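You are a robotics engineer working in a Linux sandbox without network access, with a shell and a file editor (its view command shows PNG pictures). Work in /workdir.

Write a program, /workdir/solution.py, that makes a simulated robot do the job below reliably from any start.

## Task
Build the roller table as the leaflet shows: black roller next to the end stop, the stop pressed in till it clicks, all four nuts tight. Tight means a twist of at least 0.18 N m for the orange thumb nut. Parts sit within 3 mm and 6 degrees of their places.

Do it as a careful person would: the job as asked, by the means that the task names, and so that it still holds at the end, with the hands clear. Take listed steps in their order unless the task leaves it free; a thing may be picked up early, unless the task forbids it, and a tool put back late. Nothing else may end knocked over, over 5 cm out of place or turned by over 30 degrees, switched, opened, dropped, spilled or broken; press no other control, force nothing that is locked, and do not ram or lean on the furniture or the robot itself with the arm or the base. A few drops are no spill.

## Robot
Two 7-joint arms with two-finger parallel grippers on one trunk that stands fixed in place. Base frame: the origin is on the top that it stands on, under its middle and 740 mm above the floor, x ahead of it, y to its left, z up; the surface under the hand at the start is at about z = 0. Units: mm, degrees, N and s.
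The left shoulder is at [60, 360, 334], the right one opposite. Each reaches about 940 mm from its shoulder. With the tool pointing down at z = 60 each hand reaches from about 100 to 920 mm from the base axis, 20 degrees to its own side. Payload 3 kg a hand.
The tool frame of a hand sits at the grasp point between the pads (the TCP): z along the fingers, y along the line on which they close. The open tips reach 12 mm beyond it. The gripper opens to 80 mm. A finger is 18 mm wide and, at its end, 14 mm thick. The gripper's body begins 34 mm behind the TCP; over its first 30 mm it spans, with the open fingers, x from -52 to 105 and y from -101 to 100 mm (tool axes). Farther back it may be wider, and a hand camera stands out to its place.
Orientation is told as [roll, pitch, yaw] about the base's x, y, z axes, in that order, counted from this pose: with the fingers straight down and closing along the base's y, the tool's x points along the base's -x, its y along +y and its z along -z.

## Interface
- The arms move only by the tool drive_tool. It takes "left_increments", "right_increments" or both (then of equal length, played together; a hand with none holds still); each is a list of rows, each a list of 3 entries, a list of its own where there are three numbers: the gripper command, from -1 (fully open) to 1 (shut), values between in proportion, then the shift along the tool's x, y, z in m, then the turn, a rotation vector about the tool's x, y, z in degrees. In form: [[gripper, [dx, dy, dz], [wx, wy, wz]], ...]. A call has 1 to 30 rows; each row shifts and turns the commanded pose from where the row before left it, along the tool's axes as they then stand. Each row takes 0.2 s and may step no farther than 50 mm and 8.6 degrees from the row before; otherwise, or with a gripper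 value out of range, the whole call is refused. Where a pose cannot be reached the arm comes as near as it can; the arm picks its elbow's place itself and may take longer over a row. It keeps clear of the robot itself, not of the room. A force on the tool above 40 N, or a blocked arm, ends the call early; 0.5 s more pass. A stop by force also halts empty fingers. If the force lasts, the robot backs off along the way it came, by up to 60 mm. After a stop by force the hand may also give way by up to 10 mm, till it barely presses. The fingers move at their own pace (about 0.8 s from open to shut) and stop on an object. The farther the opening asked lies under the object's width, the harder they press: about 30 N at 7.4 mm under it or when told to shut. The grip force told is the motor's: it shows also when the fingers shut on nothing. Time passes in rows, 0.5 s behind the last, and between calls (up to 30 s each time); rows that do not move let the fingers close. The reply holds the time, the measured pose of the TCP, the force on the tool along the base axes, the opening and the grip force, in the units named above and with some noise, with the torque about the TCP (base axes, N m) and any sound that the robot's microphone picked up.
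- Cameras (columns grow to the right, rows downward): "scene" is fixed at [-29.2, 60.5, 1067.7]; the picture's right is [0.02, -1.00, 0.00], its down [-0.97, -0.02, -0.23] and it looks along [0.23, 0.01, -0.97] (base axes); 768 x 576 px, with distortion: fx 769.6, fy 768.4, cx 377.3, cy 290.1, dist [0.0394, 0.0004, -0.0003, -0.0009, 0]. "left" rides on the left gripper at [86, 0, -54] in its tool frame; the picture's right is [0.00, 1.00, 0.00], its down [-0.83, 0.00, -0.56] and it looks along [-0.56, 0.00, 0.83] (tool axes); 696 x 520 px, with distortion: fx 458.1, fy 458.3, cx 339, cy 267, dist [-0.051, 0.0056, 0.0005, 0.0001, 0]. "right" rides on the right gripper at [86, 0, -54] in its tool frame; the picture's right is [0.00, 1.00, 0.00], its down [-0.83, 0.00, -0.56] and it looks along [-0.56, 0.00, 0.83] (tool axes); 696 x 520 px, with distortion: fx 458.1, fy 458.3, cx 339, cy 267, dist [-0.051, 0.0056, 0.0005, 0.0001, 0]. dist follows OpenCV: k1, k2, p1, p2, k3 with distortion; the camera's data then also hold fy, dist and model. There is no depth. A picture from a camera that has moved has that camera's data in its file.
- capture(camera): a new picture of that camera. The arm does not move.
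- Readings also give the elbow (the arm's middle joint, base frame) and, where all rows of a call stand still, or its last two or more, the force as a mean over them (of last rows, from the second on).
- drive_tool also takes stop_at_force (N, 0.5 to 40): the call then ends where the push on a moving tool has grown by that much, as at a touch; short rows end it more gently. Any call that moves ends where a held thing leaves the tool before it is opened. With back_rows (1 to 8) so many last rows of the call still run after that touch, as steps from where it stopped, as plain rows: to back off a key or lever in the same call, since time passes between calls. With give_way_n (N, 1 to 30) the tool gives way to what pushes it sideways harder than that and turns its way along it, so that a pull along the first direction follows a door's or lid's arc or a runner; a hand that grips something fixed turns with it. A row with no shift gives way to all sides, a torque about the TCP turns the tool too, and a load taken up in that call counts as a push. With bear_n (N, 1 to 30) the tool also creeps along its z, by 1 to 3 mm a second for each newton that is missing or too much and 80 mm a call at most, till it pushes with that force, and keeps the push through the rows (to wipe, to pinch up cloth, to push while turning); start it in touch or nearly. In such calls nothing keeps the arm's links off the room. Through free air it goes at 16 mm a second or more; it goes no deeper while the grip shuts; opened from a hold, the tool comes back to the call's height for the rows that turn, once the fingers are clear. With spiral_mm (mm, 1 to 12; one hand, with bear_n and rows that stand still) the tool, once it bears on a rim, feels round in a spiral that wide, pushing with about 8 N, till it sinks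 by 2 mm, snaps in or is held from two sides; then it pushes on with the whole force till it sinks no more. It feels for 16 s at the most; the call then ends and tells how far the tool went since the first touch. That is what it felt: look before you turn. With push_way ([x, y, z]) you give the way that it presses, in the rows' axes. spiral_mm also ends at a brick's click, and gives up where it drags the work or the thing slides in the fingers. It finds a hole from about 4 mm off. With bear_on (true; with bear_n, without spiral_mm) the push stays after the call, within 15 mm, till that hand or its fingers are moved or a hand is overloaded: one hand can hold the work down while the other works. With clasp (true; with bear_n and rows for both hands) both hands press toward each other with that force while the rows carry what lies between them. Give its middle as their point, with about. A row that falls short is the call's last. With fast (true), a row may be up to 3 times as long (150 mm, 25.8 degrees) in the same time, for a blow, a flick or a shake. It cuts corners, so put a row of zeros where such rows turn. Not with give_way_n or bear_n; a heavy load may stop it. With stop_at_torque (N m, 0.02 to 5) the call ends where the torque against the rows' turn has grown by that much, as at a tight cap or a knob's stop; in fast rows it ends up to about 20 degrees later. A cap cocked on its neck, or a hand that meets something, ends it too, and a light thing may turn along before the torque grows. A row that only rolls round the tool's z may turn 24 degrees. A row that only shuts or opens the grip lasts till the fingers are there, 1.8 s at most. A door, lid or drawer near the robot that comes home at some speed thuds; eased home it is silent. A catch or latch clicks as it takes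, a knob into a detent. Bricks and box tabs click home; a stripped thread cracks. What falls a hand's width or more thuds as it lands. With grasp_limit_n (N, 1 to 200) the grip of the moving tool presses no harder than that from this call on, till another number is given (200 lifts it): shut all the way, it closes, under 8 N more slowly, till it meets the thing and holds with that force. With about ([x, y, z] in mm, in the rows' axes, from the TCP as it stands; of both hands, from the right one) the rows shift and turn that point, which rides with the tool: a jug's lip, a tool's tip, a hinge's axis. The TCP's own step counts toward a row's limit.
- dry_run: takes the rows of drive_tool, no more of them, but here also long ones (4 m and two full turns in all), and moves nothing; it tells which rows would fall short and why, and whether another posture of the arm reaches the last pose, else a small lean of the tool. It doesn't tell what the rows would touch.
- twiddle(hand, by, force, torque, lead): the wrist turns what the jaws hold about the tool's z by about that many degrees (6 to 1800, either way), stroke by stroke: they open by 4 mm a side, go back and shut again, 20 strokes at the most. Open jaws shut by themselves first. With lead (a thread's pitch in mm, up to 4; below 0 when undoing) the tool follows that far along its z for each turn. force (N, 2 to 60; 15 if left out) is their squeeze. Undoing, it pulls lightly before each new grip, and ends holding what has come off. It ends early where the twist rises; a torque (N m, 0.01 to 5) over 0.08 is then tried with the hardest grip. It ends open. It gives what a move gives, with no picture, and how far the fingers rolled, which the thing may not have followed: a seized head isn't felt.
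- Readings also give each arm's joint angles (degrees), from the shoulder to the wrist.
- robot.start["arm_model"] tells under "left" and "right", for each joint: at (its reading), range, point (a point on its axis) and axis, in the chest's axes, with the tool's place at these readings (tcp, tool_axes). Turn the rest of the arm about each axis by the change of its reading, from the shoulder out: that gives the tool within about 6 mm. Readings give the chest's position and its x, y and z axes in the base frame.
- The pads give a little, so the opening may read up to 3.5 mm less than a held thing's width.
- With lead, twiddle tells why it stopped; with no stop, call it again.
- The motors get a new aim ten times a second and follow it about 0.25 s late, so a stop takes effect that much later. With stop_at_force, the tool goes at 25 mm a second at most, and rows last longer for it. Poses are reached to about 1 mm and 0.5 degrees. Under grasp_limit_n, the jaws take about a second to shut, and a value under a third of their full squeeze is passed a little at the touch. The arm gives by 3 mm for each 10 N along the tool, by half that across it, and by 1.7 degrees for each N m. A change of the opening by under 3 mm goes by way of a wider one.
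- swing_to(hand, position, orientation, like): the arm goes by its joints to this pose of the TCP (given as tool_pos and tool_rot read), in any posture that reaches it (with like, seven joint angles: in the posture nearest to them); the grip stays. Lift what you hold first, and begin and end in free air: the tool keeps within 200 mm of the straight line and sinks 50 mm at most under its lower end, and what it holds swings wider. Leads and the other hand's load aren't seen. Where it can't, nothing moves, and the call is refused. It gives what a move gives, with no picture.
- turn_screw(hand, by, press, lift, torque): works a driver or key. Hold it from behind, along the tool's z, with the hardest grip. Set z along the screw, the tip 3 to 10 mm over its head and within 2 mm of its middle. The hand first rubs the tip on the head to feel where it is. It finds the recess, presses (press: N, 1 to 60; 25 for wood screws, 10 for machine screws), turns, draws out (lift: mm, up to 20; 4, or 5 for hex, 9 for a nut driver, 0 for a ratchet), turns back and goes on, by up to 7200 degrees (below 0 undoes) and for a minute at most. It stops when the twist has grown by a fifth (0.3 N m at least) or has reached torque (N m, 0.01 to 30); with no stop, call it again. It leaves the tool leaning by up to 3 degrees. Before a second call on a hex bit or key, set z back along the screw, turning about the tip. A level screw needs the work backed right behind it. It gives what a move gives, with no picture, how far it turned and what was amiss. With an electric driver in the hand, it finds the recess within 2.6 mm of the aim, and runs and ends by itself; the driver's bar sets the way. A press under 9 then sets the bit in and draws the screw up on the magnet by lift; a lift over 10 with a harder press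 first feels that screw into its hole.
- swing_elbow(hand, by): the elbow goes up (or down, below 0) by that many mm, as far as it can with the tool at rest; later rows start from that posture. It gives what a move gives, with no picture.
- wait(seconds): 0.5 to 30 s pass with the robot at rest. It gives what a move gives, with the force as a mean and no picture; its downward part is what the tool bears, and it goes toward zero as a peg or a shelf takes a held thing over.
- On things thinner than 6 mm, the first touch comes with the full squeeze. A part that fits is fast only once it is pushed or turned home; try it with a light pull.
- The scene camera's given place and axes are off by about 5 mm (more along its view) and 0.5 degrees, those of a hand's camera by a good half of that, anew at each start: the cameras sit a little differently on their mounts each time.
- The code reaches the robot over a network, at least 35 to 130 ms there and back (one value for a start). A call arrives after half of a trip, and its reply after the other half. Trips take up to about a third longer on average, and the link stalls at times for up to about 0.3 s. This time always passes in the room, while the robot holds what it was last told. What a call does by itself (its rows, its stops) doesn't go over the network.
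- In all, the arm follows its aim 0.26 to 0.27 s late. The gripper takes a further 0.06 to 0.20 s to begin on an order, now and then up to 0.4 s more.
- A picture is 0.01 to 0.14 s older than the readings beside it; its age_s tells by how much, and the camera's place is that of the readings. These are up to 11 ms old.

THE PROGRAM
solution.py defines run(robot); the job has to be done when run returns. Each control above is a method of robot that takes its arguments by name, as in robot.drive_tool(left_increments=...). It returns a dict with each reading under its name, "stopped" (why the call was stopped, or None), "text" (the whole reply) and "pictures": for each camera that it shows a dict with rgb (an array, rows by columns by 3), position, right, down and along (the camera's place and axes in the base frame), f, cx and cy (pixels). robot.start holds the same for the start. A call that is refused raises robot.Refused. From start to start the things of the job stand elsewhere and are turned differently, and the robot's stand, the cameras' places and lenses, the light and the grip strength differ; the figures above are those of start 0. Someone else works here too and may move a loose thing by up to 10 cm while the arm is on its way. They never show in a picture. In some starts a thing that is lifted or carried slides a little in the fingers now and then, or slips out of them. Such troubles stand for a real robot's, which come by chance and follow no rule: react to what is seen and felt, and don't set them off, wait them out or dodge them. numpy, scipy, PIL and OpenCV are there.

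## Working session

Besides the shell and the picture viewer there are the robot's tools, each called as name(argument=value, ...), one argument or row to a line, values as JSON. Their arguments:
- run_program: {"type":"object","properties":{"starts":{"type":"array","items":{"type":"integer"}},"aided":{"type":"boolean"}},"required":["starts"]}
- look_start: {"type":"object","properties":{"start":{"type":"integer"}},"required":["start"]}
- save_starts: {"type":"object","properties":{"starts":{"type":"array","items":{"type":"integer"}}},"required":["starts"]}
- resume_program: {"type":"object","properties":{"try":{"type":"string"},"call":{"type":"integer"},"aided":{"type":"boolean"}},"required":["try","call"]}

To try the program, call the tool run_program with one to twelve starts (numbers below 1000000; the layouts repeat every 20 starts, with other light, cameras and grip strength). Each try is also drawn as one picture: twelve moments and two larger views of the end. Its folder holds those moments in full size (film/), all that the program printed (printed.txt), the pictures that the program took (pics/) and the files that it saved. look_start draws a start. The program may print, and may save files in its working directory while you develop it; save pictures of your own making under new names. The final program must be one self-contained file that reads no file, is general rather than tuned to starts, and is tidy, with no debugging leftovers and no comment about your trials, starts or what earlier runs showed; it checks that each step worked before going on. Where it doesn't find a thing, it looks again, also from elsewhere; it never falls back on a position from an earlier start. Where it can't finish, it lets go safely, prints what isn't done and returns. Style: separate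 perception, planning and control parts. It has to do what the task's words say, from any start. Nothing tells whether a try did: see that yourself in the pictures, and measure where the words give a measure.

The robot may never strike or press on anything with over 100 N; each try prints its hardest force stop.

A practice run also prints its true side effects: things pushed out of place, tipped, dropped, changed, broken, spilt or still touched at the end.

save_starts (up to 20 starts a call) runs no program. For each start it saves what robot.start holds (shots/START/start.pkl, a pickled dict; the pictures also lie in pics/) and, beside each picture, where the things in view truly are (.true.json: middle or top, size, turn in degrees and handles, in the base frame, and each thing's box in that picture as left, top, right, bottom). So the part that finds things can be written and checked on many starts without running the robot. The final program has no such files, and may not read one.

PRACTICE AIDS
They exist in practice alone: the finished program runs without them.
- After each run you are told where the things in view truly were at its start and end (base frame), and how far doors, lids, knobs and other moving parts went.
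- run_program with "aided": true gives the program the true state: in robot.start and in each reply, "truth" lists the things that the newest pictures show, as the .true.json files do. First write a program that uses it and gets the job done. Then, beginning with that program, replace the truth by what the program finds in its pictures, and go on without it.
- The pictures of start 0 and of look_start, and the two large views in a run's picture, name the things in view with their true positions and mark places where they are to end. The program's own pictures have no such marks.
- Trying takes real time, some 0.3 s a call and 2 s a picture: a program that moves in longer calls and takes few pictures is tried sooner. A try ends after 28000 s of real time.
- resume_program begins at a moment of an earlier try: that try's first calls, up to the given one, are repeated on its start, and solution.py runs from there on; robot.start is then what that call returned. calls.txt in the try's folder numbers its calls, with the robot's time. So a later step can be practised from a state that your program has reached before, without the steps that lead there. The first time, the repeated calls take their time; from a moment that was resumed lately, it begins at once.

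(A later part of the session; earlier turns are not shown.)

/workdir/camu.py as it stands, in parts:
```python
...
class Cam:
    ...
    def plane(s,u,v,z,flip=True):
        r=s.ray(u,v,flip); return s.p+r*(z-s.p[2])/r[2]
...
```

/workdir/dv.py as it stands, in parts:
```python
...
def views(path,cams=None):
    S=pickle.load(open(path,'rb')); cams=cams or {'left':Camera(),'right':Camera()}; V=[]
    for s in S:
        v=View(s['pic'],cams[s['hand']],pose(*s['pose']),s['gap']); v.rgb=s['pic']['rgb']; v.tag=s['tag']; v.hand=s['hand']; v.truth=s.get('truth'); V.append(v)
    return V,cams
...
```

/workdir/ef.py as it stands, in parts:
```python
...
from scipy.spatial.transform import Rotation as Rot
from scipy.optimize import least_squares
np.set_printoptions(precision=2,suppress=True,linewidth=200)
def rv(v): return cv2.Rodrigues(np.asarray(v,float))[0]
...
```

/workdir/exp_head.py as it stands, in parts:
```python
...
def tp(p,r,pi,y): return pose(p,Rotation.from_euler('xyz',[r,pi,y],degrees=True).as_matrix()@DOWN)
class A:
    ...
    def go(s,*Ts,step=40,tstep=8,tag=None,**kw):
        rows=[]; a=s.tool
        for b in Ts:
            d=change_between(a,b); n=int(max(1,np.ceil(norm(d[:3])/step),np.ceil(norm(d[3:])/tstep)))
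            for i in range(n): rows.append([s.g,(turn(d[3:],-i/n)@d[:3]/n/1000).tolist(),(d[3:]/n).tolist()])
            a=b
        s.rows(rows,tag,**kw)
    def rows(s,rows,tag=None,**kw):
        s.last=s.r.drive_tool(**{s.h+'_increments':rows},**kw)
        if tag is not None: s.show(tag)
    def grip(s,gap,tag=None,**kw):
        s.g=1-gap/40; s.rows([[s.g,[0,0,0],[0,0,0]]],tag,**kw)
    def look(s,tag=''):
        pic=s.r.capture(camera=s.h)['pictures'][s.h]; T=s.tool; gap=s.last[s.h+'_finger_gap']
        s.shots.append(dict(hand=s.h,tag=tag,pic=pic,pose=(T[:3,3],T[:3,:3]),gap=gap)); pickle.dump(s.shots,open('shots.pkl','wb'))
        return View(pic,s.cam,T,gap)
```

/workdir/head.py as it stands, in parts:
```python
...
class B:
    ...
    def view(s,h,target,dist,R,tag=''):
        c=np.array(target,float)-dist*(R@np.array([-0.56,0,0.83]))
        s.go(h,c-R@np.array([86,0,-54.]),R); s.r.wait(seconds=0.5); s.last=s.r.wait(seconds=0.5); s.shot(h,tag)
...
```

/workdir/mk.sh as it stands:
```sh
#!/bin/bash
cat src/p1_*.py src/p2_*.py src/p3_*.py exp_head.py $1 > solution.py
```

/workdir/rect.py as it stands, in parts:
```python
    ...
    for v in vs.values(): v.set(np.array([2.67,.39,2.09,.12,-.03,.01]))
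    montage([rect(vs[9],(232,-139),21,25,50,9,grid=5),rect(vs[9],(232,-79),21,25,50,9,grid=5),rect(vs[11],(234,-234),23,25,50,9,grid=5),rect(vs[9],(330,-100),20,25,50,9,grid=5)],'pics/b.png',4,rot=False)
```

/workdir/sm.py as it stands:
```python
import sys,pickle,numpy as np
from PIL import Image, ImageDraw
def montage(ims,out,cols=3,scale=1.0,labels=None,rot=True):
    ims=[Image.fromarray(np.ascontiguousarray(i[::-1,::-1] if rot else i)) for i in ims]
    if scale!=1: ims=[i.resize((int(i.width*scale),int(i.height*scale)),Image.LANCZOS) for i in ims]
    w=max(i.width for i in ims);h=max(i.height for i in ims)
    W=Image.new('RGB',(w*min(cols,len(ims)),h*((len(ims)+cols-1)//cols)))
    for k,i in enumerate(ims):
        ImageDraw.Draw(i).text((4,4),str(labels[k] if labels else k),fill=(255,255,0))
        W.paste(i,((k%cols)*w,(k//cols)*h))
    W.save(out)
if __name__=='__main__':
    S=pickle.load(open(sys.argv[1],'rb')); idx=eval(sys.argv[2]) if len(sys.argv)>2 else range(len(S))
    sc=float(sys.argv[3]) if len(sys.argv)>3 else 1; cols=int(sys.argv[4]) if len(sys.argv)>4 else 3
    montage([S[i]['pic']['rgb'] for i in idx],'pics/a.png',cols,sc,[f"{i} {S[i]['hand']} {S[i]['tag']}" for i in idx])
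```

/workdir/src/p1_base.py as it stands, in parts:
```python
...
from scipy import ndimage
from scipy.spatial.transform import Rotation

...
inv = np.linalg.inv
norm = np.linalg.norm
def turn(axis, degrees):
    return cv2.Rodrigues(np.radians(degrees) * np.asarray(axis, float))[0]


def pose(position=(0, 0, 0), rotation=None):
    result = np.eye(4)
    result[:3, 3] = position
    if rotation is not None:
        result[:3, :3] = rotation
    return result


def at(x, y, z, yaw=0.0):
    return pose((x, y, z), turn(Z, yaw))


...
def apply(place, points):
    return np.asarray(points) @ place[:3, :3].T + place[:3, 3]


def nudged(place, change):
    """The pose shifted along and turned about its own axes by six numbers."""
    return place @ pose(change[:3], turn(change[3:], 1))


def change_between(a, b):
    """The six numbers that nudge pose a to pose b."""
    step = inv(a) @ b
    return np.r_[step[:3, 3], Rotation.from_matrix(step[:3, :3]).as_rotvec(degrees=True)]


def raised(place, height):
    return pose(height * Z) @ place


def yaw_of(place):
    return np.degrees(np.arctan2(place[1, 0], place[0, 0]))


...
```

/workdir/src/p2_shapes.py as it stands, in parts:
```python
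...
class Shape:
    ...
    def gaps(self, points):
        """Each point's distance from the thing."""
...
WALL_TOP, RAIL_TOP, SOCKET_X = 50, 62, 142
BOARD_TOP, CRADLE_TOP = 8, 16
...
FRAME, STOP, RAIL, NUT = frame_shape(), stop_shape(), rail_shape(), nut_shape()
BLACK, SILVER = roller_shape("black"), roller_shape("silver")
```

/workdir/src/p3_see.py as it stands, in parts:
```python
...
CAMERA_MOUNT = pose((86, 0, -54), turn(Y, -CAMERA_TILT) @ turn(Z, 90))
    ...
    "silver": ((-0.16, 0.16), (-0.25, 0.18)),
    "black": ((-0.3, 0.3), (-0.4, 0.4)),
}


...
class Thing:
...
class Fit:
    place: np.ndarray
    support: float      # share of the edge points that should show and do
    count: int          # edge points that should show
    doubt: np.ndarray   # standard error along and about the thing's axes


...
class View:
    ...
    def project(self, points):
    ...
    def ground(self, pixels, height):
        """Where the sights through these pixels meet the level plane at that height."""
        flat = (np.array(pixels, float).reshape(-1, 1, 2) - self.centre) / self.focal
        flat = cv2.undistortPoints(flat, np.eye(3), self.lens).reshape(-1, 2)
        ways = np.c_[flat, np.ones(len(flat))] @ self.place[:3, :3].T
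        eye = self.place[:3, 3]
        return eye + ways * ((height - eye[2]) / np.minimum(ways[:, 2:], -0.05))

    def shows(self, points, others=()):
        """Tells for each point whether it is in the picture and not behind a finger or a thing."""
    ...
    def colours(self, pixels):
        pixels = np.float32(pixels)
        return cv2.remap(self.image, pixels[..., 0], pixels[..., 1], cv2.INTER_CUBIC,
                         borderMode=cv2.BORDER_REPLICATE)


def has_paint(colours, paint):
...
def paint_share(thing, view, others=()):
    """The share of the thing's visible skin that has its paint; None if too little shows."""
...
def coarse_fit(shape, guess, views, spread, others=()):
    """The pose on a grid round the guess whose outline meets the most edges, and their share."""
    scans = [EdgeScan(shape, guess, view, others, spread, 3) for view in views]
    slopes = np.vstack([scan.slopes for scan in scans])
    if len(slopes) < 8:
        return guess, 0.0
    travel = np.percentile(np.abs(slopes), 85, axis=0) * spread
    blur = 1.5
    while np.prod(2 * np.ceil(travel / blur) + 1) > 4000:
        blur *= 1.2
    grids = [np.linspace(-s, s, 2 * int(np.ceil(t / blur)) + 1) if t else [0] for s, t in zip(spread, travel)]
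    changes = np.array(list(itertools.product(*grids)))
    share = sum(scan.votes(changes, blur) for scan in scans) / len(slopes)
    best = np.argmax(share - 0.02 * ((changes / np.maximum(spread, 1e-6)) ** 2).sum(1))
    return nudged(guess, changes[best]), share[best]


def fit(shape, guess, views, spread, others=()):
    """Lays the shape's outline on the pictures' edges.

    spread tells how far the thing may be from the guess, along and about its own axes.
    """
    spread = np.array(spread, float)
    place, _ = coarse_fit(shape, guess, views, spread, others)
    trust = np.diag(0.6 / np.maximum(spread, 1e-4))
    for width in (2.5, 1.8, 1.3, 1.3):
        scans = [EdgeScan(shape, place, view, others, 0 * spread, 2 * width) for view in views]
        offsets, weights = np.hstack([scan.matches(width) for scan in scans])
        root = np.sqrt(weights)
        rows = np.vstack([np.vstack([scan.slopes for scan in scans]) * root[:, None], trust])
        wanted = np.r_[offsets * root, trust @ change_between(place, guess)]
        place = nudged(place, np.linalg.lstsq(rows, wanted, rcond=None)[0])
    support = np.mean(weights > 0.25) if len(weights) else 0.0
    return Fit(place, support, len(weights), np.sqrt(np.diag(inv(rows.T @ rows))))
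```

View /workdir/runs/007_start6/film.png

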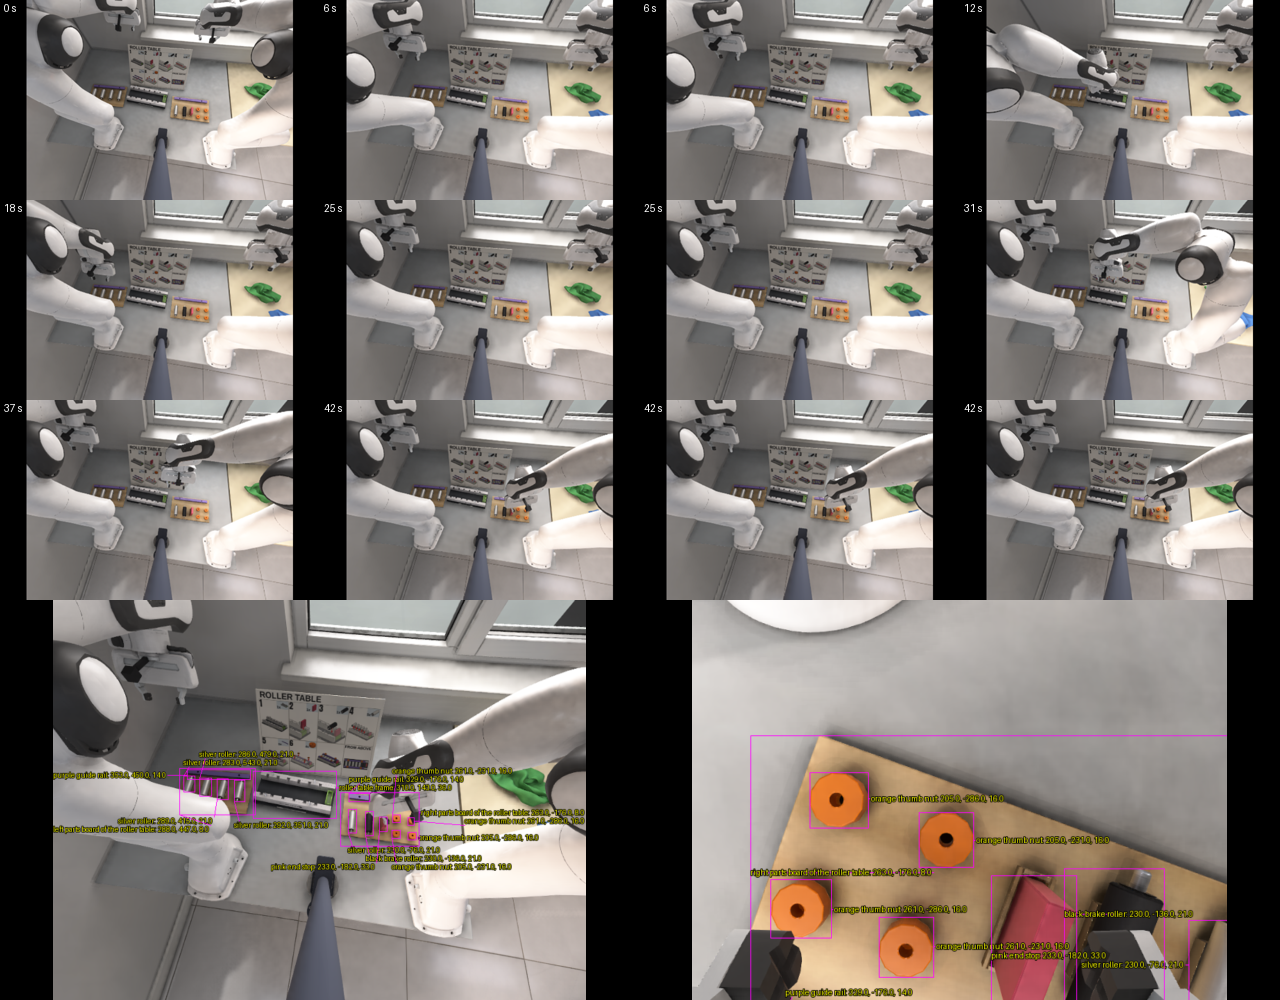

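```bash
cd /workdir; cat > e3.py <<'E'
def run(robot):
    L=A(robot,'left'); R=A(robot,'right')
    L.go(raised(L.tool,60)); R.last=L.last; R.go(raised(R.tool,60))
    L.last=R.last; L.go(tp([380,150,330],0,0,0),tag='L'); L.grip(26)
    R.last=L.last
    cam=pose((380,-170,390),np.array([[-1,0,0],[0,0,-1],[0,1,0.]]).T@np.diag([-1,-1,1])@np.diag([1,1,1]))
    cam=pose((380,-170,390),np.array([[-1,0,0],[0,0,1],[0,1,0.]]).T)
    print(np.linalg.det(cam[:3,:3]))
    T=cam@inv(CAMERA_MOUNT); R.go(T,tag='R'); out=[]
    for yaw in (0,90,45):
        L.last=R.last; L.go(tp([380,150,330],0,0,yaw),tag='L'); R.last=L.last; R.look(str(yaw)); out.append(L.tool)
    pickle.dump(out,open('left.pkl','wb'))
E
./mk.sh e3.py
cat > t2.py <<'E'
from dv import *
ims=[]
for s,i in ((8,1),(12,1),(8,0),(6,1)):
    V,c=views(f'runs/007_start{s}/shots.pkl'); v=V[i]
    c['left'].mount=CAMERA_MOUNT
    t=[t for t in v.truth if t['name']=='leaflet'][0]; print(t)
    P=at(*t['centre'][:2],0,t['yaw'])@pose((0,-93,0),turn(X,60))
    uu,vv=np.meshgrid(np.arange(-230,230,.5),np.arange(160,-30,-.5))
    px=v.project(apply(P,np.c_[uu.ravel(),vv.ravel(),0*uu.ravel()])).reshape(*uu.shape,2)
    im=np.clip(v.colours(px),0,255).astype(np.uint8)
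    for u in range(-220,221,20): im[::6,(u+230)*2]=(255,0,0); cv2.putText(im,str(u),((u+230)*2,375),0,.35,(255,255,0))
    for w in range(-20,160,20): im[(160-w)*2,::6]=(255,0,0); cv2.putText(im,str(w),(0,(160-w)*2),0,.35,(255,255,0))
    ims.append(im)
montage(ims,'pics/b.png',2,rot=False)
E
python3 t2.py
```

```text
{'name': 'leaflet', 'centre': [517.0, 216.0, 133.0], 'size': [420.0, 193.0, 265.0], 'yaw': -88.0, 'tilt': 0, 'foot_top_z': [0.0, 265.0]}
{'name': 'leaflet', 'centre': [504.0, 232.0, 133.0], 'size': [420.0, 193.0, 265.0], 'yaw': -93.0, 'tilt': 0, 'foot_top_z': [0.0, 265.0]}
{'name': 'leaflet', 'centre': [517.0, 216.0, 133.0], 'size': [420.0, 193.0, 265.0], 'yaw': -88.0, 'tilt': 0, 'foot_top_z': [0.0, 265.0]}
{'name': 'leaflet', 'centre': [502.0, 85.0, 133.0], 'size': [420.0, 193.0, 265.0], 'yaw': -89.0, 'tilt': 0, 'foot_top_z': [0.0, 265.0]}
```

run_program(
  starts=[0],
)

```text
start 0: the program ran to its end; ended at 15 s after 11 calls; force stops 0; side effects: none; picture: runs/011_start0/film.png
truly, at the start (base frame, mm): roller table frame middle [297.0, 126.0, 36.0], turned -90.0 degrees; silver roller middle [271.0, 537.0, 21.0], turned -90.0 degrees; silver roller middle [270.0, 473.0, 21.0], turned -90.0 degrees; silver roller middle [270.0, 409.0, 21.0], turned -90.0 degrees; silver roller middle [270.0, 345.0, 21.0], turned -90.0 degrees; silver roller middle [232.0, -79.0, 21.0], turned -90.0 degrees; black brake roller middle [232.0, -139.0, 21.0], turned -90.0 degrees; purple guide rail middle [336.0, 441.0, 14.0], turned -90.0 degrees; purple guide rail middle [330.0, -180.0, 14.0], turned -90.0 degrees; orange thumb nut middle [206.0, -234.0, 16.0], turned -90.0 degrees; orange thumb nut middle [206.0, -289.0, 16.0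], turned -90.0 degrees; orange thumb nut middle [262.0, -234.0, 16.0], turned -90.0 degrees; orange thumb nut middle [262.0, -289.0, 16.0], turned -90.0 degrees; pink end stop middle [234.0, -185.0, 33.0], turned -90.0 degrees; leaflet middle [513.0, 252.0, 133.0], turned -93.0 degrees; right parts board of the roller table middle [264.0, -179.0, 8.0], turned -90.0 degrees
truly, at the end (base frame, mm): roller table frame middle [297.0, 126.0, 36.0], turned -90.0 degrees; silver roller middle [271.0, 537.0, 21.0], turned -90.0 degrees; silver roller middle [270.0, 473.0, 21.0], turned -90.0 degrees; silver roller middle [270.0, 345.0, 21.0], turned -90.0 degrees; silver roller middle [232.0, -79.0, 21.0], turned -90.0 degrees; black brake roller middle [232.0, -139.0, 21.0], turned -90.0 degrees; purple guide rail middle [336.0, 441.0, 14.0], turned -90.0 degrees; purple guide rail middle [330.0, -180.0, 14.0], turned -90.0 degrees; orange thumb nut middle [206.0, -234.0, 16.0], turned -90.0 degrees; orange thumb nut middle [206.0, -289.0, 16.0], turned -90.0 degrees; orange thumb nut middle [262.0, -234.0, 16.0], turned -90.0 degrees; orange thumb nut middle [262.0, -289.0, 16.0], turned -90.0 degrees; pink end stop middle [234.0, -185.0, 33.0], turned -90.0 degrees; leaflet middle [513.0, 252.0, 133.0], turned -93.0 degrees
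L 4.2 [380.5, 150.7, 329.2] [0.1, -0.2, 0.0] F [1.2, 0.6, 0.3] T [0.01, -0.02, 0.04] gap 80.0 0.0  []
1.0
R 8.6 [380.1, -76.8, 429.6] [-0.1, -55.9, 90.2] F [0.0, -0.3, -0.4] T [-0.02, 0.03, 0.01] gap 80.2 0.0  []
L 9.4 [380.5, 149.6, 330.0] [0.0, -0.1, 0.0] F [0.1, -0.5, 0.1] T [-0.02, 0.0, 0.02] gap 26.1 0.0  []
L 12.5 [379.0, 150.3, 330.6] [0.3, 0.1, 90.2] F [-0.3, -0.6, 0.5] T [0.04, -0.02, -0.03] gap 26.1 0.1  []
L 14.4 [380.4, 150.0, 330.2] [0.2, 0.1, 44.7] F [0.1, -0.2, -0.5] T [-0.02, 0.0, 0.0] gap 26.1 0.1  []
```

View /workdir/pics/b.png

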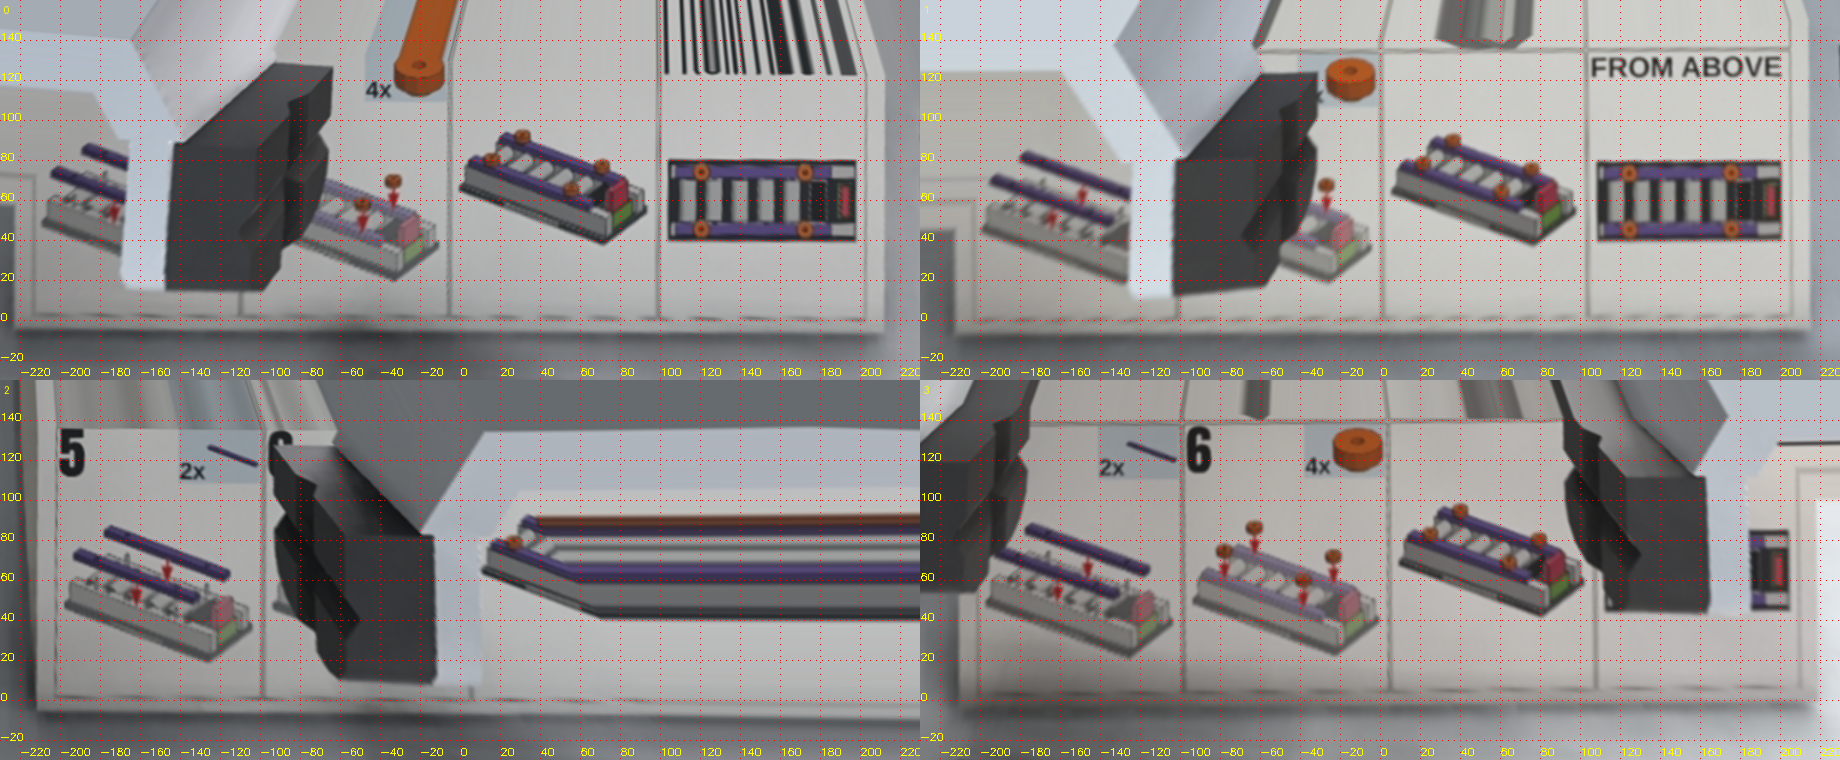

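```bash
cd /workdir; cat > t2.py <<'E'
from dv import *
V,c=views('runs/011_start0/shots.pkl'); T=pickle.load(open('runs/011_start0/left.pkl','rb'))
c['right'].mount=nudged(CAMERA_MOUNT,np.array([2.64,1.12,4.27,-.36,.05,-.02])); ims=[]
for v,t,ax in zip(V[:2],T,(0,1)):
    uu,vv=np.meshgrid(np.arange(-140,140,.33),np.arange(-220,30,.33))
    P=np.zeros((uu.size,3)); P[:,ax]=uu.ravel(); P[:,2]=vv.ravel()
    px=v.project(apply(t,P)).reshape(*uu.shape,2); im=cv2.remap(v.rgb,px[...,0].astype(np.float32),px[...,1].astype(np.float32),cv2.INTER_CUBIC)
    for u in range(-120,121,20): im[::6,int((u+140)/.33)]=(255,0,0); cv2.putText(im,str(u),(int((u+140)/.33),750),0,.4,(255,255,0))
    for w in range(-200,30,20): im[int((w+220)/.33),::6]=(255,0,0); cv2.putText(im,str(w),(0,int((w+220)/.33)),0,.4,(255,255,0))
    ims.append(im)
ims.append(V[2].rgb[::-1,::-1])
montage(ims,'pics/b.png',3,.8,rot=False)
E
python3 t2.py
```

```text
(no output)
```

View /workdir/pics/b.png

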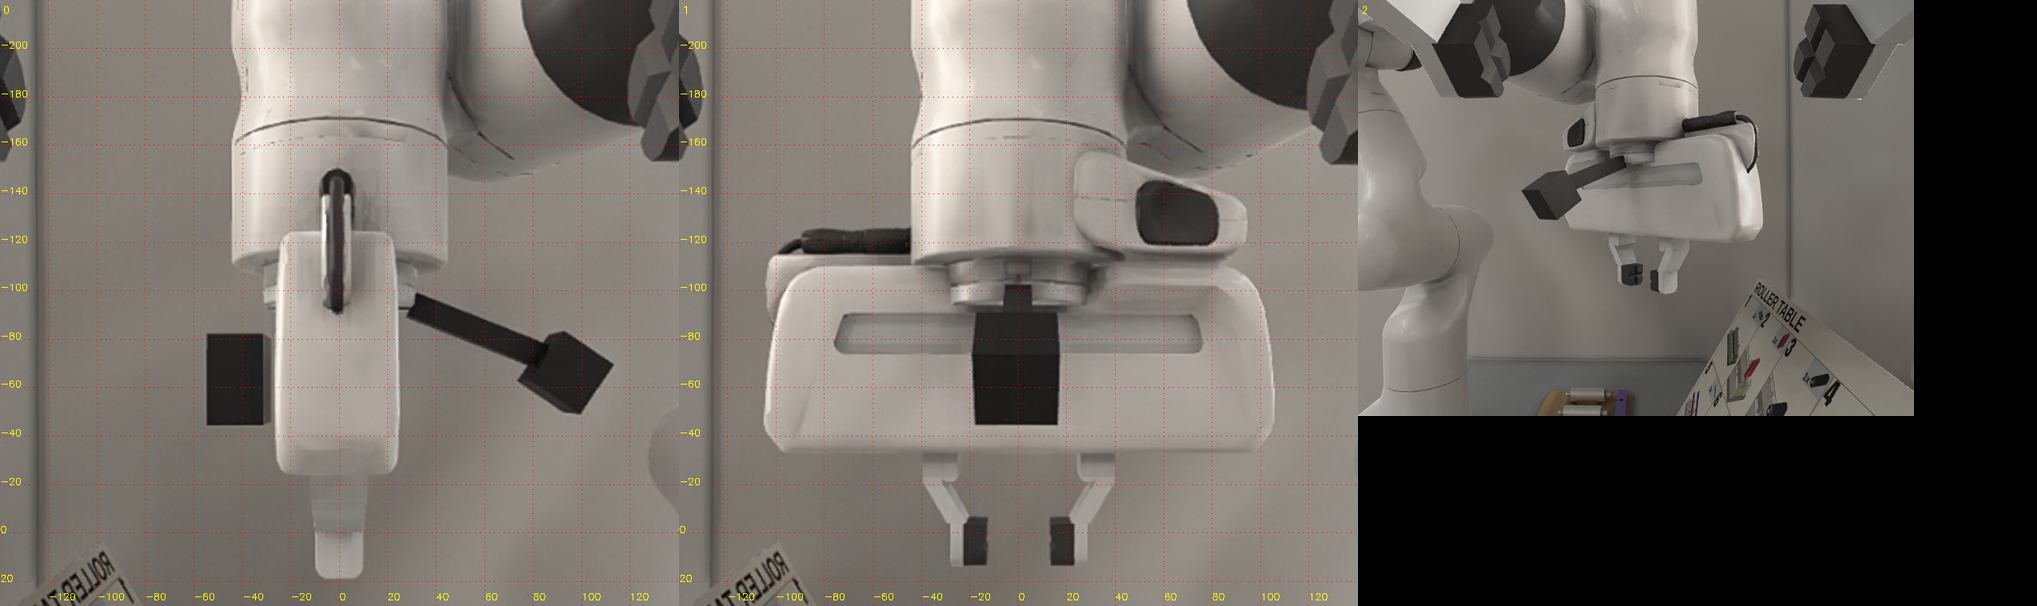

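```bash
cd /workdir; python3 - <<'E'
s=open('src/p3_see.py').read()
s=s.replace("""    doubt: np.ndarray   # standard error along and about the thing's axes
""","""    firmness: np.ndarray  # turns a change of the pose into the misfit that it would cause
""")
s=s.replace("return Fit(place, support, len(weights), np.sqrt(np.diag(inv(rows.T @ rows))))","return Fit(place, support, len(weights), np.linalg.cholesky(rows.T @ rows).T)")
s=s.replace("""    while np.prod(2 * np.ceil(travel / blur) + 1) > 4000:
        blur *= 1.2
    grids = [np.linspace(-s, s, 2 * int(np.ceil(t / blur)) + 1) if t else [0] for s, t in zip(spread, travel)]
""","""    while np.prod(2 * np.rint(travel / blur) + 1) > 3000:
        blur *= 1.2
    grids = [np.linspace(-s, s, 2 * int(n) + 1) if n else [0] for s, n in zip(spread, np.rint(travel / blur))]
""")
s=s.replace('''    "black": ((-0.3, 0.3), (-0.4, 0.4)),
''','''    "black": ((-0.3, 0.3), (-0.4, 0.4)),
    "wood": ((0.1, 0.45), (-1.0, -0.25)),
''')
s+='''
def best_fit(shape, guesses, views, spread, others=()):
    """The fit that starts from the most promising of several guesses."""
    place, _ = max((coarse_fit(shape, guess, views, np.array(spread, float), others) for guess in guesses),
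                   key=lambda result: result[1])
    return fit(shape, place, views, np.array(spread) / 2, others)


def calibrate(camera, views, frame):
    """Works out how the camera sits on the tool from several views of the frame.

    Returns the frame's pose, or None if the views do not agree on it.
    """
    for spread in ((8, 8, 6, 0.6, 0.6, 1.5), (1.5, 1.5, 1.5, 0.3, 0.3, 0.4)):
        fits = [(view, fit(FRAME, frame, [view], spread)) for view in views]
        seen = [(view.tool, inv(view.place) @ f.place, f.firmness) for view, f in fits if f.support > 0.55]
        if len(seen) < 3:
            return None

        def unpack(values):
            return nudged(CAMERA_MOUNT, values[:6]), at(values[6], values[7], 0, values[8])

        def misfit(values):
            mount, place = unpack(values)
            return np.concatenate([firmness @ change_between(tool @ mount @ relative, place)
                                   for tool, relative, firmness in seen] + [values[:6] / (8, 8, 8, 1, 1, 1)])

        camera.mount, frame = unpack(least_squares(misfit, np.r_[np.zeros(6), frame[:2, 3], yaw_of(frame)]).x)
    return frame if fit(FRAME, frame, views, (0.3, 0.3, 0, 0, 0, 0.1)).support > 0.6 else None


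def blobs(view, paint, height, least):
    """Patches of a paint, as points on the level plane at that height; least is an area in mm2."""
    mask = cv2.morphologyEx(np.uint8(has_paint(view.image, paint)), cv2.MORPH_OPEN, np.ones((3, 3)))
    count, labels, stats, _ = cv2.connectedComponentsWithStats(mask)
    pixel_area = ((view.place[2, 3] - height) / view.focal[0]) ** 2
    return [view.ground(np.argwhere(labels == label)[::3, ::-1], height)
            for label in range(1, count) if stats[label, cv2.CC_STAT_AREA] * pixel_area > least]


def ground_edges(view, height, yaw, cell=2.0):
    """Edge strength across and along the direction yaw, on a grid over a level plane."""
    middle = view.ground([view.centre], height)[0]
    steps = np.arange(-1, 1, cell / (0.85 * norm(view.place[:3, 3] - middle))) * 0.85 * norm(view.place[:3, 3] - middle)
    grid = apply(at(*middle, yaw), np.stack(np.meshgrid(steps, steps, [0]), axis=-1)[:, :, 0])
    pixels = view.project(grid.reshape(-1, 3)).reshape(*grid.shape[:2], 2)
    flat = view.colours(pixels) * (pixels > 0).all(2, keepdims=True) * (pixels < view.size).all(2, keepdims=True)
    inside = ndimage.minimum_filter(flat.sum(2) > 0, 3)
    across, along = (norm(slope, axis=2) * inside for slope in np.gradient(flat, axis=(0, 1)))
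    return grid, [np.maximum(a - b, 0) / (a + 6) for a, b in ((across, along), (along, across))]


def strongest(scores, grid, yaw, apart):
    """The local peaks of a score over a ground grid, as (score, pose)."""
    peaks = np.argwhere((scores == ndimage.maximum_filter(scores, apart)) & (scores > 0.2))
    return [(scores[i, j], at(*grid[i, j, :2], 0, yaw)) for i, j in peaks]


def distinct(seeds, apart, most):
    """The best-scoring poses that lie well apart."""
    kept = []
    for _, place in sorted(seeds, key=lambda seed: -seed[0]):
        if len(kept) < most and all(norm(place[:3, 3] - other[:3, 3]) > apart for other in kept):
            kept.append(place)
    return kept


def roller_seeds(view):
    """Places where two edges run side by side, a roller's width apart, between two ends."""
    seeds = []
    for yaw in range(0, 180, 9):
        grid, (across, along) = ground_edges(view, 19, yaw)
        sides = ndimage.uniform_filter1d(ndimage.maximum_filter1d(across, 3, axis=0), 29, axis=1)
        ends = ndimage.uniform_filter1d(ndimage.maximum_filter1d(along, 3, axis=1), 11, axis=0)
        sides = np.minimum(np.roll(sides, 7, axis=0), np.roll(sides, -7, axis=0))
        ends = np.minimum(np.roll(ends, 17, axis=1), np.roll(ends, -17, axis=1))
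        seeds += strongest(np.sqrt(np.maximum(sides * ends, 0)), grid, yaw, 9)
    return distinct(seeds, 14, 40)


def level_under(view, shape, place, others):
    """The height of what a thing lies on: a board if there is wood round it, else the table."""
    length = np.abs(shape.edges[:, 0, 0]).max()
    ring = np.array([(x * length, y * (shape.width / 2 + 7), 0) for x in np.linspace(-0.8, 0.8, 7) for y in (-1, 1)])
    ring = apply(at(*place[:2, 3], BOARD_TOP, yaw_of(place)), ring)
    ring = ring[view.shows(ring, [*others, Thing(shape, place)])]
    on_board = len(ring) and has_paint(view.colours(view.project(ring)[None]), "wood").mean() > 0.3
    return BOARD_TOP if on_board else 0


def confirmed(shape, result, view, others):
    """The thing, if the fit's edges and the paint inside them bear it out."""
    thing = Thing(shape, result.place)
    share = paint_share(thing, view, others)
    return thing if result.count >= 25 and result.support > 0.55 and share is not None and share > 0.5 else None


def find_parts(view, shape, others):
    """All loose parts of one shape that the view shows, apart from the known other things."""
    if shape in (BLACK, SILVER):
        seeds = [[place] for place in roller_seeds(view)]
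    else:
        seeds = []
        for points in blobs(view, shape.paint, BOARD_TOP + 1.3 * shape.rest, 150):
            centre, sides, yaw = cv2.minAreaRect(np.float32(points[:, :2]))
            yaws = {RAIL: [yaw + 90 * (sides[0] < sides[1])], STOP: range(0, 180, 15), NUT: [0]}[shape]
            seeds.append([at(*centre, 0, yaw) for yaw in yaws])
    found = []
    for guesses in seeds:
        middle = raised(guesses[0], BOARD_TOP + shape.rest)
        known = [*others, *found]
        if not view.shows(middle[None, :3, 3], known)[0] or clearance(middle[None, :3, 3], known) < 8:
            continue
        height = level_under(view, shape, middle, known) + shape.rest
        spread = (8, 8, 0, 0, 0, {NUT: 0, RAIL: 2}.get(shape, 8))
        thing = confirmed(shape, best_fit(shape, [raised(g, height) for g in guesses], [view], spread, known),
                          view, known)
        if thing and clearance(thing.middle[None], known) > 8:
            found.append(thing)
    return found


def find_frame(view, others=()):
    """The frame's pose, searched for round every green patch that could be its socket."""
    fits = [best_fit(FRAME, [at(*points.mean(0)[:2], 0, yaw) @ pose(-SOCKET_X * X) for yaw in range(0, 360, 6)],
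                     [view], (12, 14, 0, 0, 0, 3), others)
            for points in blobs(view, "green", 36, 200) if np.ptp(points[:, :2], axis=0).max() < 100]
    fits = [fit(FRAME, f.place, [view], (3, 3, 5, 0, 0, 0.5), others) for f in fits if f.count > 100]
    best = max(fits, key=lambda f: f.support * f.count, default=None)
    return at(*best.place[:2, 3], 0, yaw_of(best.place)) if best and best.support > 0.5 else None


def clearance(points, things):
    """The least distance of any of the points from any of the things."""
    return min((thing.shape.gaps(apply(inv(thing.place), points)).min() for thing in things), default=np.inf)

'''
open('src/p3_see.py','w').write(s)
s=open('src/p1_base.py').read()
s=s.replace("from scipy.spatial","from scipy.optimize import least_squares\nfrom scipy.spatial")
open('src/p1_base.py','w').write(s)
E
cat > t3.py <<'E'
from dv import *
import time
cal={}
for s in (2,4,6,8,9,10,12):
    V,c=views(f'runs/007_start{s}/shots.pkl'); out=[]
    for h,hi,fr in (('left',1,(2,3,4)),('right',9,(10,11,12))):
        t0=time.time(); F=find_frame(V[hi]); t1=time.time()
        G=calibrate(c[h],[V[i] for i in (hi,*fr)],F) if F is not None else None
        if G is None: print(s,h,'FAIL',F); continue
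        fz=fit(FRAME,G,[V[i] for i in fr],(1,1,2,.3,.3,.3))
        print(s,h,F[:2,3],round(yaw_of(F),2),'->',apply(G,(13.5,0,0))[:2],round(yaw_of(G),2),change_between(CAMERA_MOUNT,c[h].mount),round(fz.support,2),change_between(G,fz.place)[2:5],round(t1-t0,1),round(time.time()-t1,1))
    cal[s]=(c['left'].mount,c['right'].mount,G)
pickle.dump(cal,open('cal.pkl','wb'))
E
python3 t3.py
```

```text
2 left [249.01 147.08] -83.54 -> [251.54 135.41] -83.53 [ 1.76  1.95 -2.8   0.13 -0.02 -0.02] 0.9 [ 0.09 -0.12  0.03] 1.4 0.5
2 right [248.36 148.13] -83.16 -> [251.53 135.17] -83.21 [-3.36  0.25  2.5  -0.2   0.5   0.07] 0.91 [ 0.11 -0.01  0.12] 1.4 0.5
4 left [265.52 138.89] -92.15 -> [265.6  123.56] -92.49 [-1.62 -0.64  0.51 -0.17 -0.09  0.36] 0.9 [ 0.13 -0.17  0.11] 1.3 0.5
4 right [263.56 132.7 ] -92.95 -> [265.74 123.49] -92.54 [ 1.78  2.89 -1.51  0.03  0.39 -0.3 ] 0.86 [-0.3  -0.1  -0.12] 1.3 0.5
6 left [310.99 154.17] -94.43 -> [309.97 143.47] -94.39 [ 0.38 -2.52  2.75 -0.35  0.32  0.01] 0.89 [-0.21  0.02  0.06] 1.2 0.4
6 right [313.55 152.06] -94.38 -> [310.15 143.3 ] -94.01 [ 2.73 -4.72  7.05 -0.37  0.22 -0.39] 0.87 [ 0.14 -0.05  0.1 ] 1.2 0.4
8 left [296.18 148.67] -104.01 -> [296.42 133.76] -103.63 [-1.4   2.85  4.19 -0.08 -0.05 -0.42] 0.94 [-0.07 -0.04  0.05] 1.3 0.4
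8 right [298.16 147.36] -104.01 -> [296.62 133.4 ] -104.4 [-1.22  0.42  0.27 -0.17  0.01  0.42] 0.87 [-0.03 -0.    0.08] 1.3 0.5
9 left [269.37 147.06] -79.35 -> [271.44 133.24] -79.06 [-2.03 -2.14 -1.28 -0.25  0.21 -0.3 ] 0.89 [ 0.04 -0.02  0.01] 1.4 0.5
9 right [265.83 147.81] -79.23 -> [271.66 133.6 ] -79.49 [-1.04  1.21  0.21 -0.28 -0.03  0.27] 0.86 [-0.04 -0.07  0.03] 1.4 0.5
10 left [257.86 155.84] -93.29 -> [257.94 140.43] -92.79 [-0.94  1.66  2.37  0.09 -0.05 -0.53] 0.87 [ 0.1  -0.06 -0.05] 1.5 0.5
10 right [256.79 152.35] -93.16 -> [257.86 140.02] -93.3 [-1.03  1.26  1.13 -0.05  0.29  0.06] 0.89 [ 0.06 -0.17  0.11] 1.6 0.5
12 left [278.21 138.78] -84.96 -> [280.53 127.99] -84.77 [ 0.23  1.26 -3.12 -0.03  0.39 -0.12] 0.87 [ 0.19 -0.05 -0.06] 1.2 0.4
12 right [279.01 141.28] -85.02 -> [280.48 127.7 ] -84.7 [-0.43 -0.83 -3.04 -0.17  0.06 -0.3 ] 0.84 [-0.08 -0.21 -0.04] 1.3 0.4
```

```bash
cd /workdir; cat > t4.py <<'E'
from dv import *
import time
cal=pickle.load(open('cal.pkl','rb')); ims=[]
NM={'silver roller':SILVER,'black brake roller':BLACK,'purple guide rail':RAIL,'orange thumb nut':NUT,'pink end stop':STOP}
for s in (2,4,6,8,9,10,12):
    V,c=views(f'runs/007_start{s}/shots.pkl'); c['left'].mount,c['right'].mount,G=cal[s]
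    for i in (0,5,8,13):
        v=V[i]; t0=time.time(); found=[]
        for sh in (RAIL,STOP,NUT,BLACK,SILVER): found+=find_parts(v,sh,[Thing(FRAME,G)]+found)
        tr=[t for t in v.truth if t['name'] in NM]; out=[]; used=set()
        for f in found:
            m=[(norm(f.middle[:2]-t['centre'][:2]),k) for k,t in enumerate(tr) if NM[t['name']] is f.shape]
            if m and min(m)[0]<6: k=min(m)[1]; used.add(k); out.append(f"{f.shape.name[:3]} {min(m)[0]:.1f}"+(f"/{(yaw_of(f.place)-tr[k]['yaw']+45)%90-45:.0f}" if f.shape is not NUT else '')+('' if f.middle[2]>f.shape.rest+4 else ' LOW'))
            else: out.append(f"FALSE {f.shape.name} {f.middle.round()}")
        print(s,i,round(time.time()-t0,1),', '.join(out),'| missed',[(t['name'][:6],t['centre'][:2]) for k,t in enumerate(tr) if k not in used])
E
python3 t4.py
```

```text
2 0 1.7 rai 0.5/-0, sil 0.6/-0, sil 0.8/-0, sil 0.5/-0, sil 0.5/-0, FALSE silver roller [453. 332.  13.] | missed [('silver', [230.0, -76.0]), ('black ', [230.0, -136.0]), ('purple', [329.0, -176.0]), ('orange', [205.0, -231.0]), ('orange', [205.0, -286.0]), ('orange', [261.0, -231.0]), ('orange', [261.0, -286.0]), ('pink e', [233.0, -182.0])]
2 5 1.4 rai 0.3/-0, sil 0.1/-0, sil 0.3/-0, sil 1.1/-1, sil 0.5/-0 | missed [('silver', [230.0, -76.0]), ('black ', [230.0, -136.0]), ('purple', [329.0, -176.0]), ('orange', [205.0, -231.0]), ('orange', [205.0, -286.0]), ('orange', [261.0, -231.0]), ('orange', [261.0, -286.0]), ('pink e', [233.0, -182.0])]
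2 8 1.8 rai 2.2/0 LOW, end 0.3/0, nut 1.0, nut 1.1, nut 1.1, nut 1.1, bla 0.5/0, sil 0.5/0 | missed [('silver', [257.0, 548.0]), ('silver', [256.0, 484.0]), ('silver', [256.0, 420.0]), ('silver', [256.0, 356.0]), ('purple', [322.0, 451.0])]
2 13 1.3 rai 0.7/0, end 0.5/0, nut 0.6, nut 0.9, nut 0.8, nut 0.9, bla 0.4/0, sil 0.8/0 | missed [('silver', [257.0, 548.0]), ('silver', [256.0, 484.0]), ('silver', [256.0, 420.0]), ('silver', [256.0, 356.0]), ('purple', [322.0, 451.0])]
4 0 1.6 rai 1.0/0, sil 0.9/0, sil 0.4/0, sil 1.0/0, sil 0.6/0 | missed [('silver', [246.0, -76.0]), ('black ', [244.0, -136.0]), ('purple', [341.0, -180.0]), ('orange', [216.0, -230.0]), ('orange', [214.0, -285.0]), ('orange', [272.0, -232.0]), ('orange', [270.0, -287.0]), ('pink e', [245.0, -182.0])]
4 5 1.3 rai 1.2/0, sil 1.4/0, sil 0.3/0, sil 0.6/0, sil 0.3/0 | missed [('silver', [246.0, -76.0]), ('black ', [244.0, -136.0]), ('purple', [341.0, -180.0]), ('orange', [216.0, -230.0]), ('orange', [214.0, -285.0]), ('orange', [272.0, -232.0]), ('orange', [270.0, -287.0]), ('pink e', [245.0, -182.0])]
4 8 1.9 rai 0.8/-0, end 1.5/1, nut 0.9, nut 0.7, bla 1.1/-0, sil 0.9/-0, FALSE silver roller [455. -48.  13.], FALSE silver roller [445. -99.  12.], FALSE silver roller [447.  88.  13.] | missed [('silver', [288.0, 544.0]), ('silver', [278.0, 481.0]), ('silver', [267.0, 418.0]), ('silver', [256.0, 355.0]), ('purple', [337.0, 438.0]), ('orange', [214.0, -285.0]), ('orange', [270.0, -287.0])]
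4 13 1.5 rai 1.1/0, end 1.9/0, nut 0.9, nut 0.7, bla 0.6/0, sil 0.7/0 | missed [('silver', [288.0, 544.0]), ('silver', [278.0, 481.0]), ('silver', [267.0, 418.0]), ('silver', [256.0, 355.0]), ('purple', [337.0, 438.0]), ('orange', [214.0, -285.0]), ('orange', [270.0, -287.0])]
6 0 1.5 rai 0.8/0, sil 1.2/0, sil 1.0/0, sil 0.7/0, sil 0.7/0 | missed [('silver', [230.0, -76.0]), ('black ', [230.0, -136.0]), ('purple', [329.0, -176.0]), ('orange', [205.0, -231.0]), ('orange', [205.0, -286.0]), ('orange', [261.0, -231.0]), ('orange', [261.0, -286.0]), ('pink e', [233.0, -182.0])]
6 5 1.4 rai 0.5/0, sil 0.4/0, sil 0.2/0, sil 0.3/0, sil 0.4/1 | missed [('silver', [230.0, -76.0]), ('black ', [230.0, -136.0]), ('purple', [329.0, -176.0]), ('orange', [205.0, -231.0]), ('orange', [205.0, -286.0]), ('orange', [261.0, -231.0]), ('orange', [261.0, -286.0]), ('pink e', [233.0, -182.0])]
6 8 1.7 rai 0.5/0, end 0.2/1, nut 0.9, nut 1.0, nut 0.9, nut 0.7, bla 0.5/0, FALSE black roller [466. -77.  13.], sil 0.2/0 | missed [('silver', [283.0, 543.0]), ('silver', [286.0, 479.0]), ('silver', [289.0, 415.0]), ('silver', [292.0, 351.0]), ('purple', [353.0, 450.0])]
6 13 1.4 rai 5.0/0 LOW, end 3.4/1, nut 0.8, nut 0.6, nut 0.7, nut 0.5, bla 0.2/0, sil 0.3/0 | missed [('silver', [283.0, 543.0]), ('silver', [286.0, 479.0]), ('silver', [289.0, 415.0]), ('silver', [292.0, 351.0]), ('purple', [353.0, 450.0])]
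8 0 1.7 rai 0.4/-0, sil 0.9/-0, sil 0.6/-0, sil 0.9/-0, sil 0.2/-0, FALSE silver roller [458. 362.  12.], FALSE silver roller [460. 319.  12.] | missed [('silver', [230.0, -76.0]), ('black ', [230.0, -136.0]), ('purple', [329.0, -176.0]), ('orange', [205.0, -231.0]), ('orange', [205.0, -286.0]), ('orange', [261.0, -231.0]), ('orange', [261.0, -286.0]), ('pink e', [233.0, -182.0])]
8 5 1.2 rai 0.3/-0, sil 0.9/-0, sil 0.7/-0, sil 0.7/-0, sil 0.8/-0 | missed [('silver', [230.0, -76.0]), ('black ', [230.0, -136.0]), ('purple', [329.0, -176.0]), ('orange', [205.0, -231.0]), ('orange', [205.0, -286.0]), ('orange', [261.0, -231.0]), ('orange', [261.0, -286.0]), ('pink e', [233.0, -182.0])]
8 8 1.7 rai 0.4/-0, end 1.1/-0, nut 0.4, nut 0.4, nut 0.3, nut 0.2, bla 0.6/-1, sil 1.1/-0 | missed [('silver', [252.0, 547.0]), ('silver', [256.0, 484.0]), ('silver', [260.0, 420.0]), ('silver', [264.0, 356.0]), ('purple', [324.0, 456.0])]
8 13 1.2 rai 0.2/-0, end 0.3/-1, nut 0.8, nut 0.6, nut 0.6, nut 0.3, bla 0.7/-0, sil 1.2/-0 | missed [('silver', [252.0, 547.0]), ('silver', [256.0, 484.0]), ('silver', [260.0, 420.0]), ('silver', [264.0, 356.0]), ('purple', [324.0, 456.0])]
9 0 1.5 rai 1.0/0, sil 0.5/0, sil 0.7/0, sil 0.7/0, sil 0.2/0, FALSE silver roller [480. 160.  13.] | missed [('silver', [230.0, -76.0]), ('black ', [230.0, -136.0]), ('purple', [329.0, -176.0]), ('orange', [205.0, -231.0]), ('orange', [205.0, -286.0]), ('orange', [261.0, -231.0]), ('orange', [261.0, -286.0]), ('pink e', [233.0, -182.0])]
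9 5 1.4 rai 0.8/0, sil 0.2/0, sil 0.3/0, sil 0.5/0, sil 0.6/0 | missed [('silver', [230.0, -76.0]), ('black ', [230.0, -136.0]), ('purple', [329.0, -176.0]), ('orange', [205.0, -231.0]), ('orange', [205.0, -286.0]), ('orange', [261.0, -231.0]), ('orange', [261.0, -286.0]), ('pink e', [233.0, -182.0])]
9 8 2.2 rai 1.5/-0 LOW, end 1.6/-0, bla 0.9/-1, FALSE black roller [ 442. -130.   12.], sil 0.8/-0, FALSE silver roller [450. -72.  12.] | missed [('silver', [300.0, 553.0]), ('silver', [297.0, 489.0]), ('silver', [294.0, 425.0]), ('silver', [291.0, 361.0]), ('purple', [361.0, 454.0]), ('orange', [205.0, -231.0]), ('orange', [205.0, -286.0]), ('orange', [261.0, -231.0]), ('orange', [261.0, -286.0])]
9 13 1.6 rai 0.2/-0, end 0.2/-0, nut 0.2, bla 0.5/-0, sil 0.8/-0 | missed [('silver', [300.0, 553.0]), ('silver', [297.0, 489.0]), ('silver', [294.0, 425.0]), ('silver', [291.0, 361.0]), ('purple', [361.0, 454.0]), ('orange', [205.0, -231.0]), ('orange', [205.0, -286.0]), ('orange', [261.0, -286.0])]
10 0 1.8 rai 1.0/0, sil 0.3/0, sil 2.0/0, sil 1.2/0, sil 1.2/0, FALSE silver roller [451. 363.  12.], FALSE silver roller [424. 372.  12.] | missed [('silver', [230.0, -76.0]), ('black ', [230.0, -136.0]), ('purple', [329.0, -176.0]), ('orange', [205.0, -231.0]), ('orange', [205.0, -286.0]), ('orange', [261.0, -231.0]), ('orange', [261.0, -286.0]), ('pink e', [233.0, -182.0])]
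10 5 1.5 rai 0.5/0, sil 0.6/0, sil 1.4/0, sil 0.6/0, sil 0.4/0 | missed [('silver', [230.0, -76.0]), ('black ', [230.0, -136.0]), ('purple', [329.0, -176.0]), ('orange', [205.0, -231.0]), ('orange', [205.0, -286.0]), ('orange', [261.0, -231.0]), ('orange', [261.0, -286.0]), ('pink e', [233.0, -182.0])]
10 8 1.7 rai 0.5/0, end 0.6/0, nut 0.3, nut 0.3, nut 0.1, nut 0.3, bla 0.3/0, sil 0.3/0, FALSE silver roller [456. 112.  12.] | missed [('silver', [273.0, 545.0]), ('silver', [266.0, 482.0]), ('silver', [259.0, 418.0]), ('silver', [252.0, 355.0]), ('purple', [328.0, 443.0])]
10 13 1.3 rai 0.3/-0, end 0.2/-0, nut 0.1, nut 0.1, nut 0.2, nut 0.1, bla 0.2/0, sil 0.5/0 | missed [('silver', [273.0, 545.0]), ('silver', [266.0, 482.0]), ('silver', [259.0, 418.0]), ('silver', [252.0, 355.0]), ('purple', [328.0, 443.0])]
12 0 1.9 rai 0.8/0, sil 0.7/-0, sil 0.5/-0, sil 1.1/-0, sil 0.9/0, FALSE silver roller [503. 294.  13.], FALSE silver roller [462. 402.  12.], FALSE silver roller [434. 402.  13.] | missed [('silver', [230.0, -76.0]), ('black ', [230.0, -136.0]), ('purple', [329.0, -176.0]), ('orange', [205.0, -231.0]), ('orange', [205.0, -286.0]), ('orange', [261.0, -231.0]), ('orange', [261.0, -286.0]), ('pink e', [233.0, -182.0])]
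12 5 1.6 rai 0.8/0, sil 0.3/0, sil 0.6/0, sil 1.1/0, sil 0.0/0 | missed [('silver', [230.0, -76.0]), ('black ', [230.0, -136.0]), ('purple', [329.0, -176.0]), ('orange', [205.0, -231.0]), ('orange', [205.0, -286.0]), ('orange', [261.0, -231.0]), ('orange', [261.0, -286.0]), ('pink e', [233.0, -182.0])]
12 8 1.9 rai 0.6/0, end 0.4/0, nut 0.3, nut 0.4, nut 0.2, nut 0.1, bla 0.0/0, sil 0.3/0 | missed [('silver', [235.0, 542.0]), ('silver', [251.0, 480.0]), ('silver', [266.0, 417.0]), ('silver', [281.0, 355.0]), ('purple', [322.0, 464.0])]
12 13 1.2 rai 0.6/0, end 0.2/0, nut 0.3, nut 0.2, nut 0.3, nut 0.2, bla 0.1/0, sil 0.6/0 | missed [('silver', [235.0, 542.0]), ('silver', [251.0, 480.0]), ('silver', [266.0, 417.0]), ('silver', [281.0, 355.0]), ('purple', [322.0, 464.0])]
```

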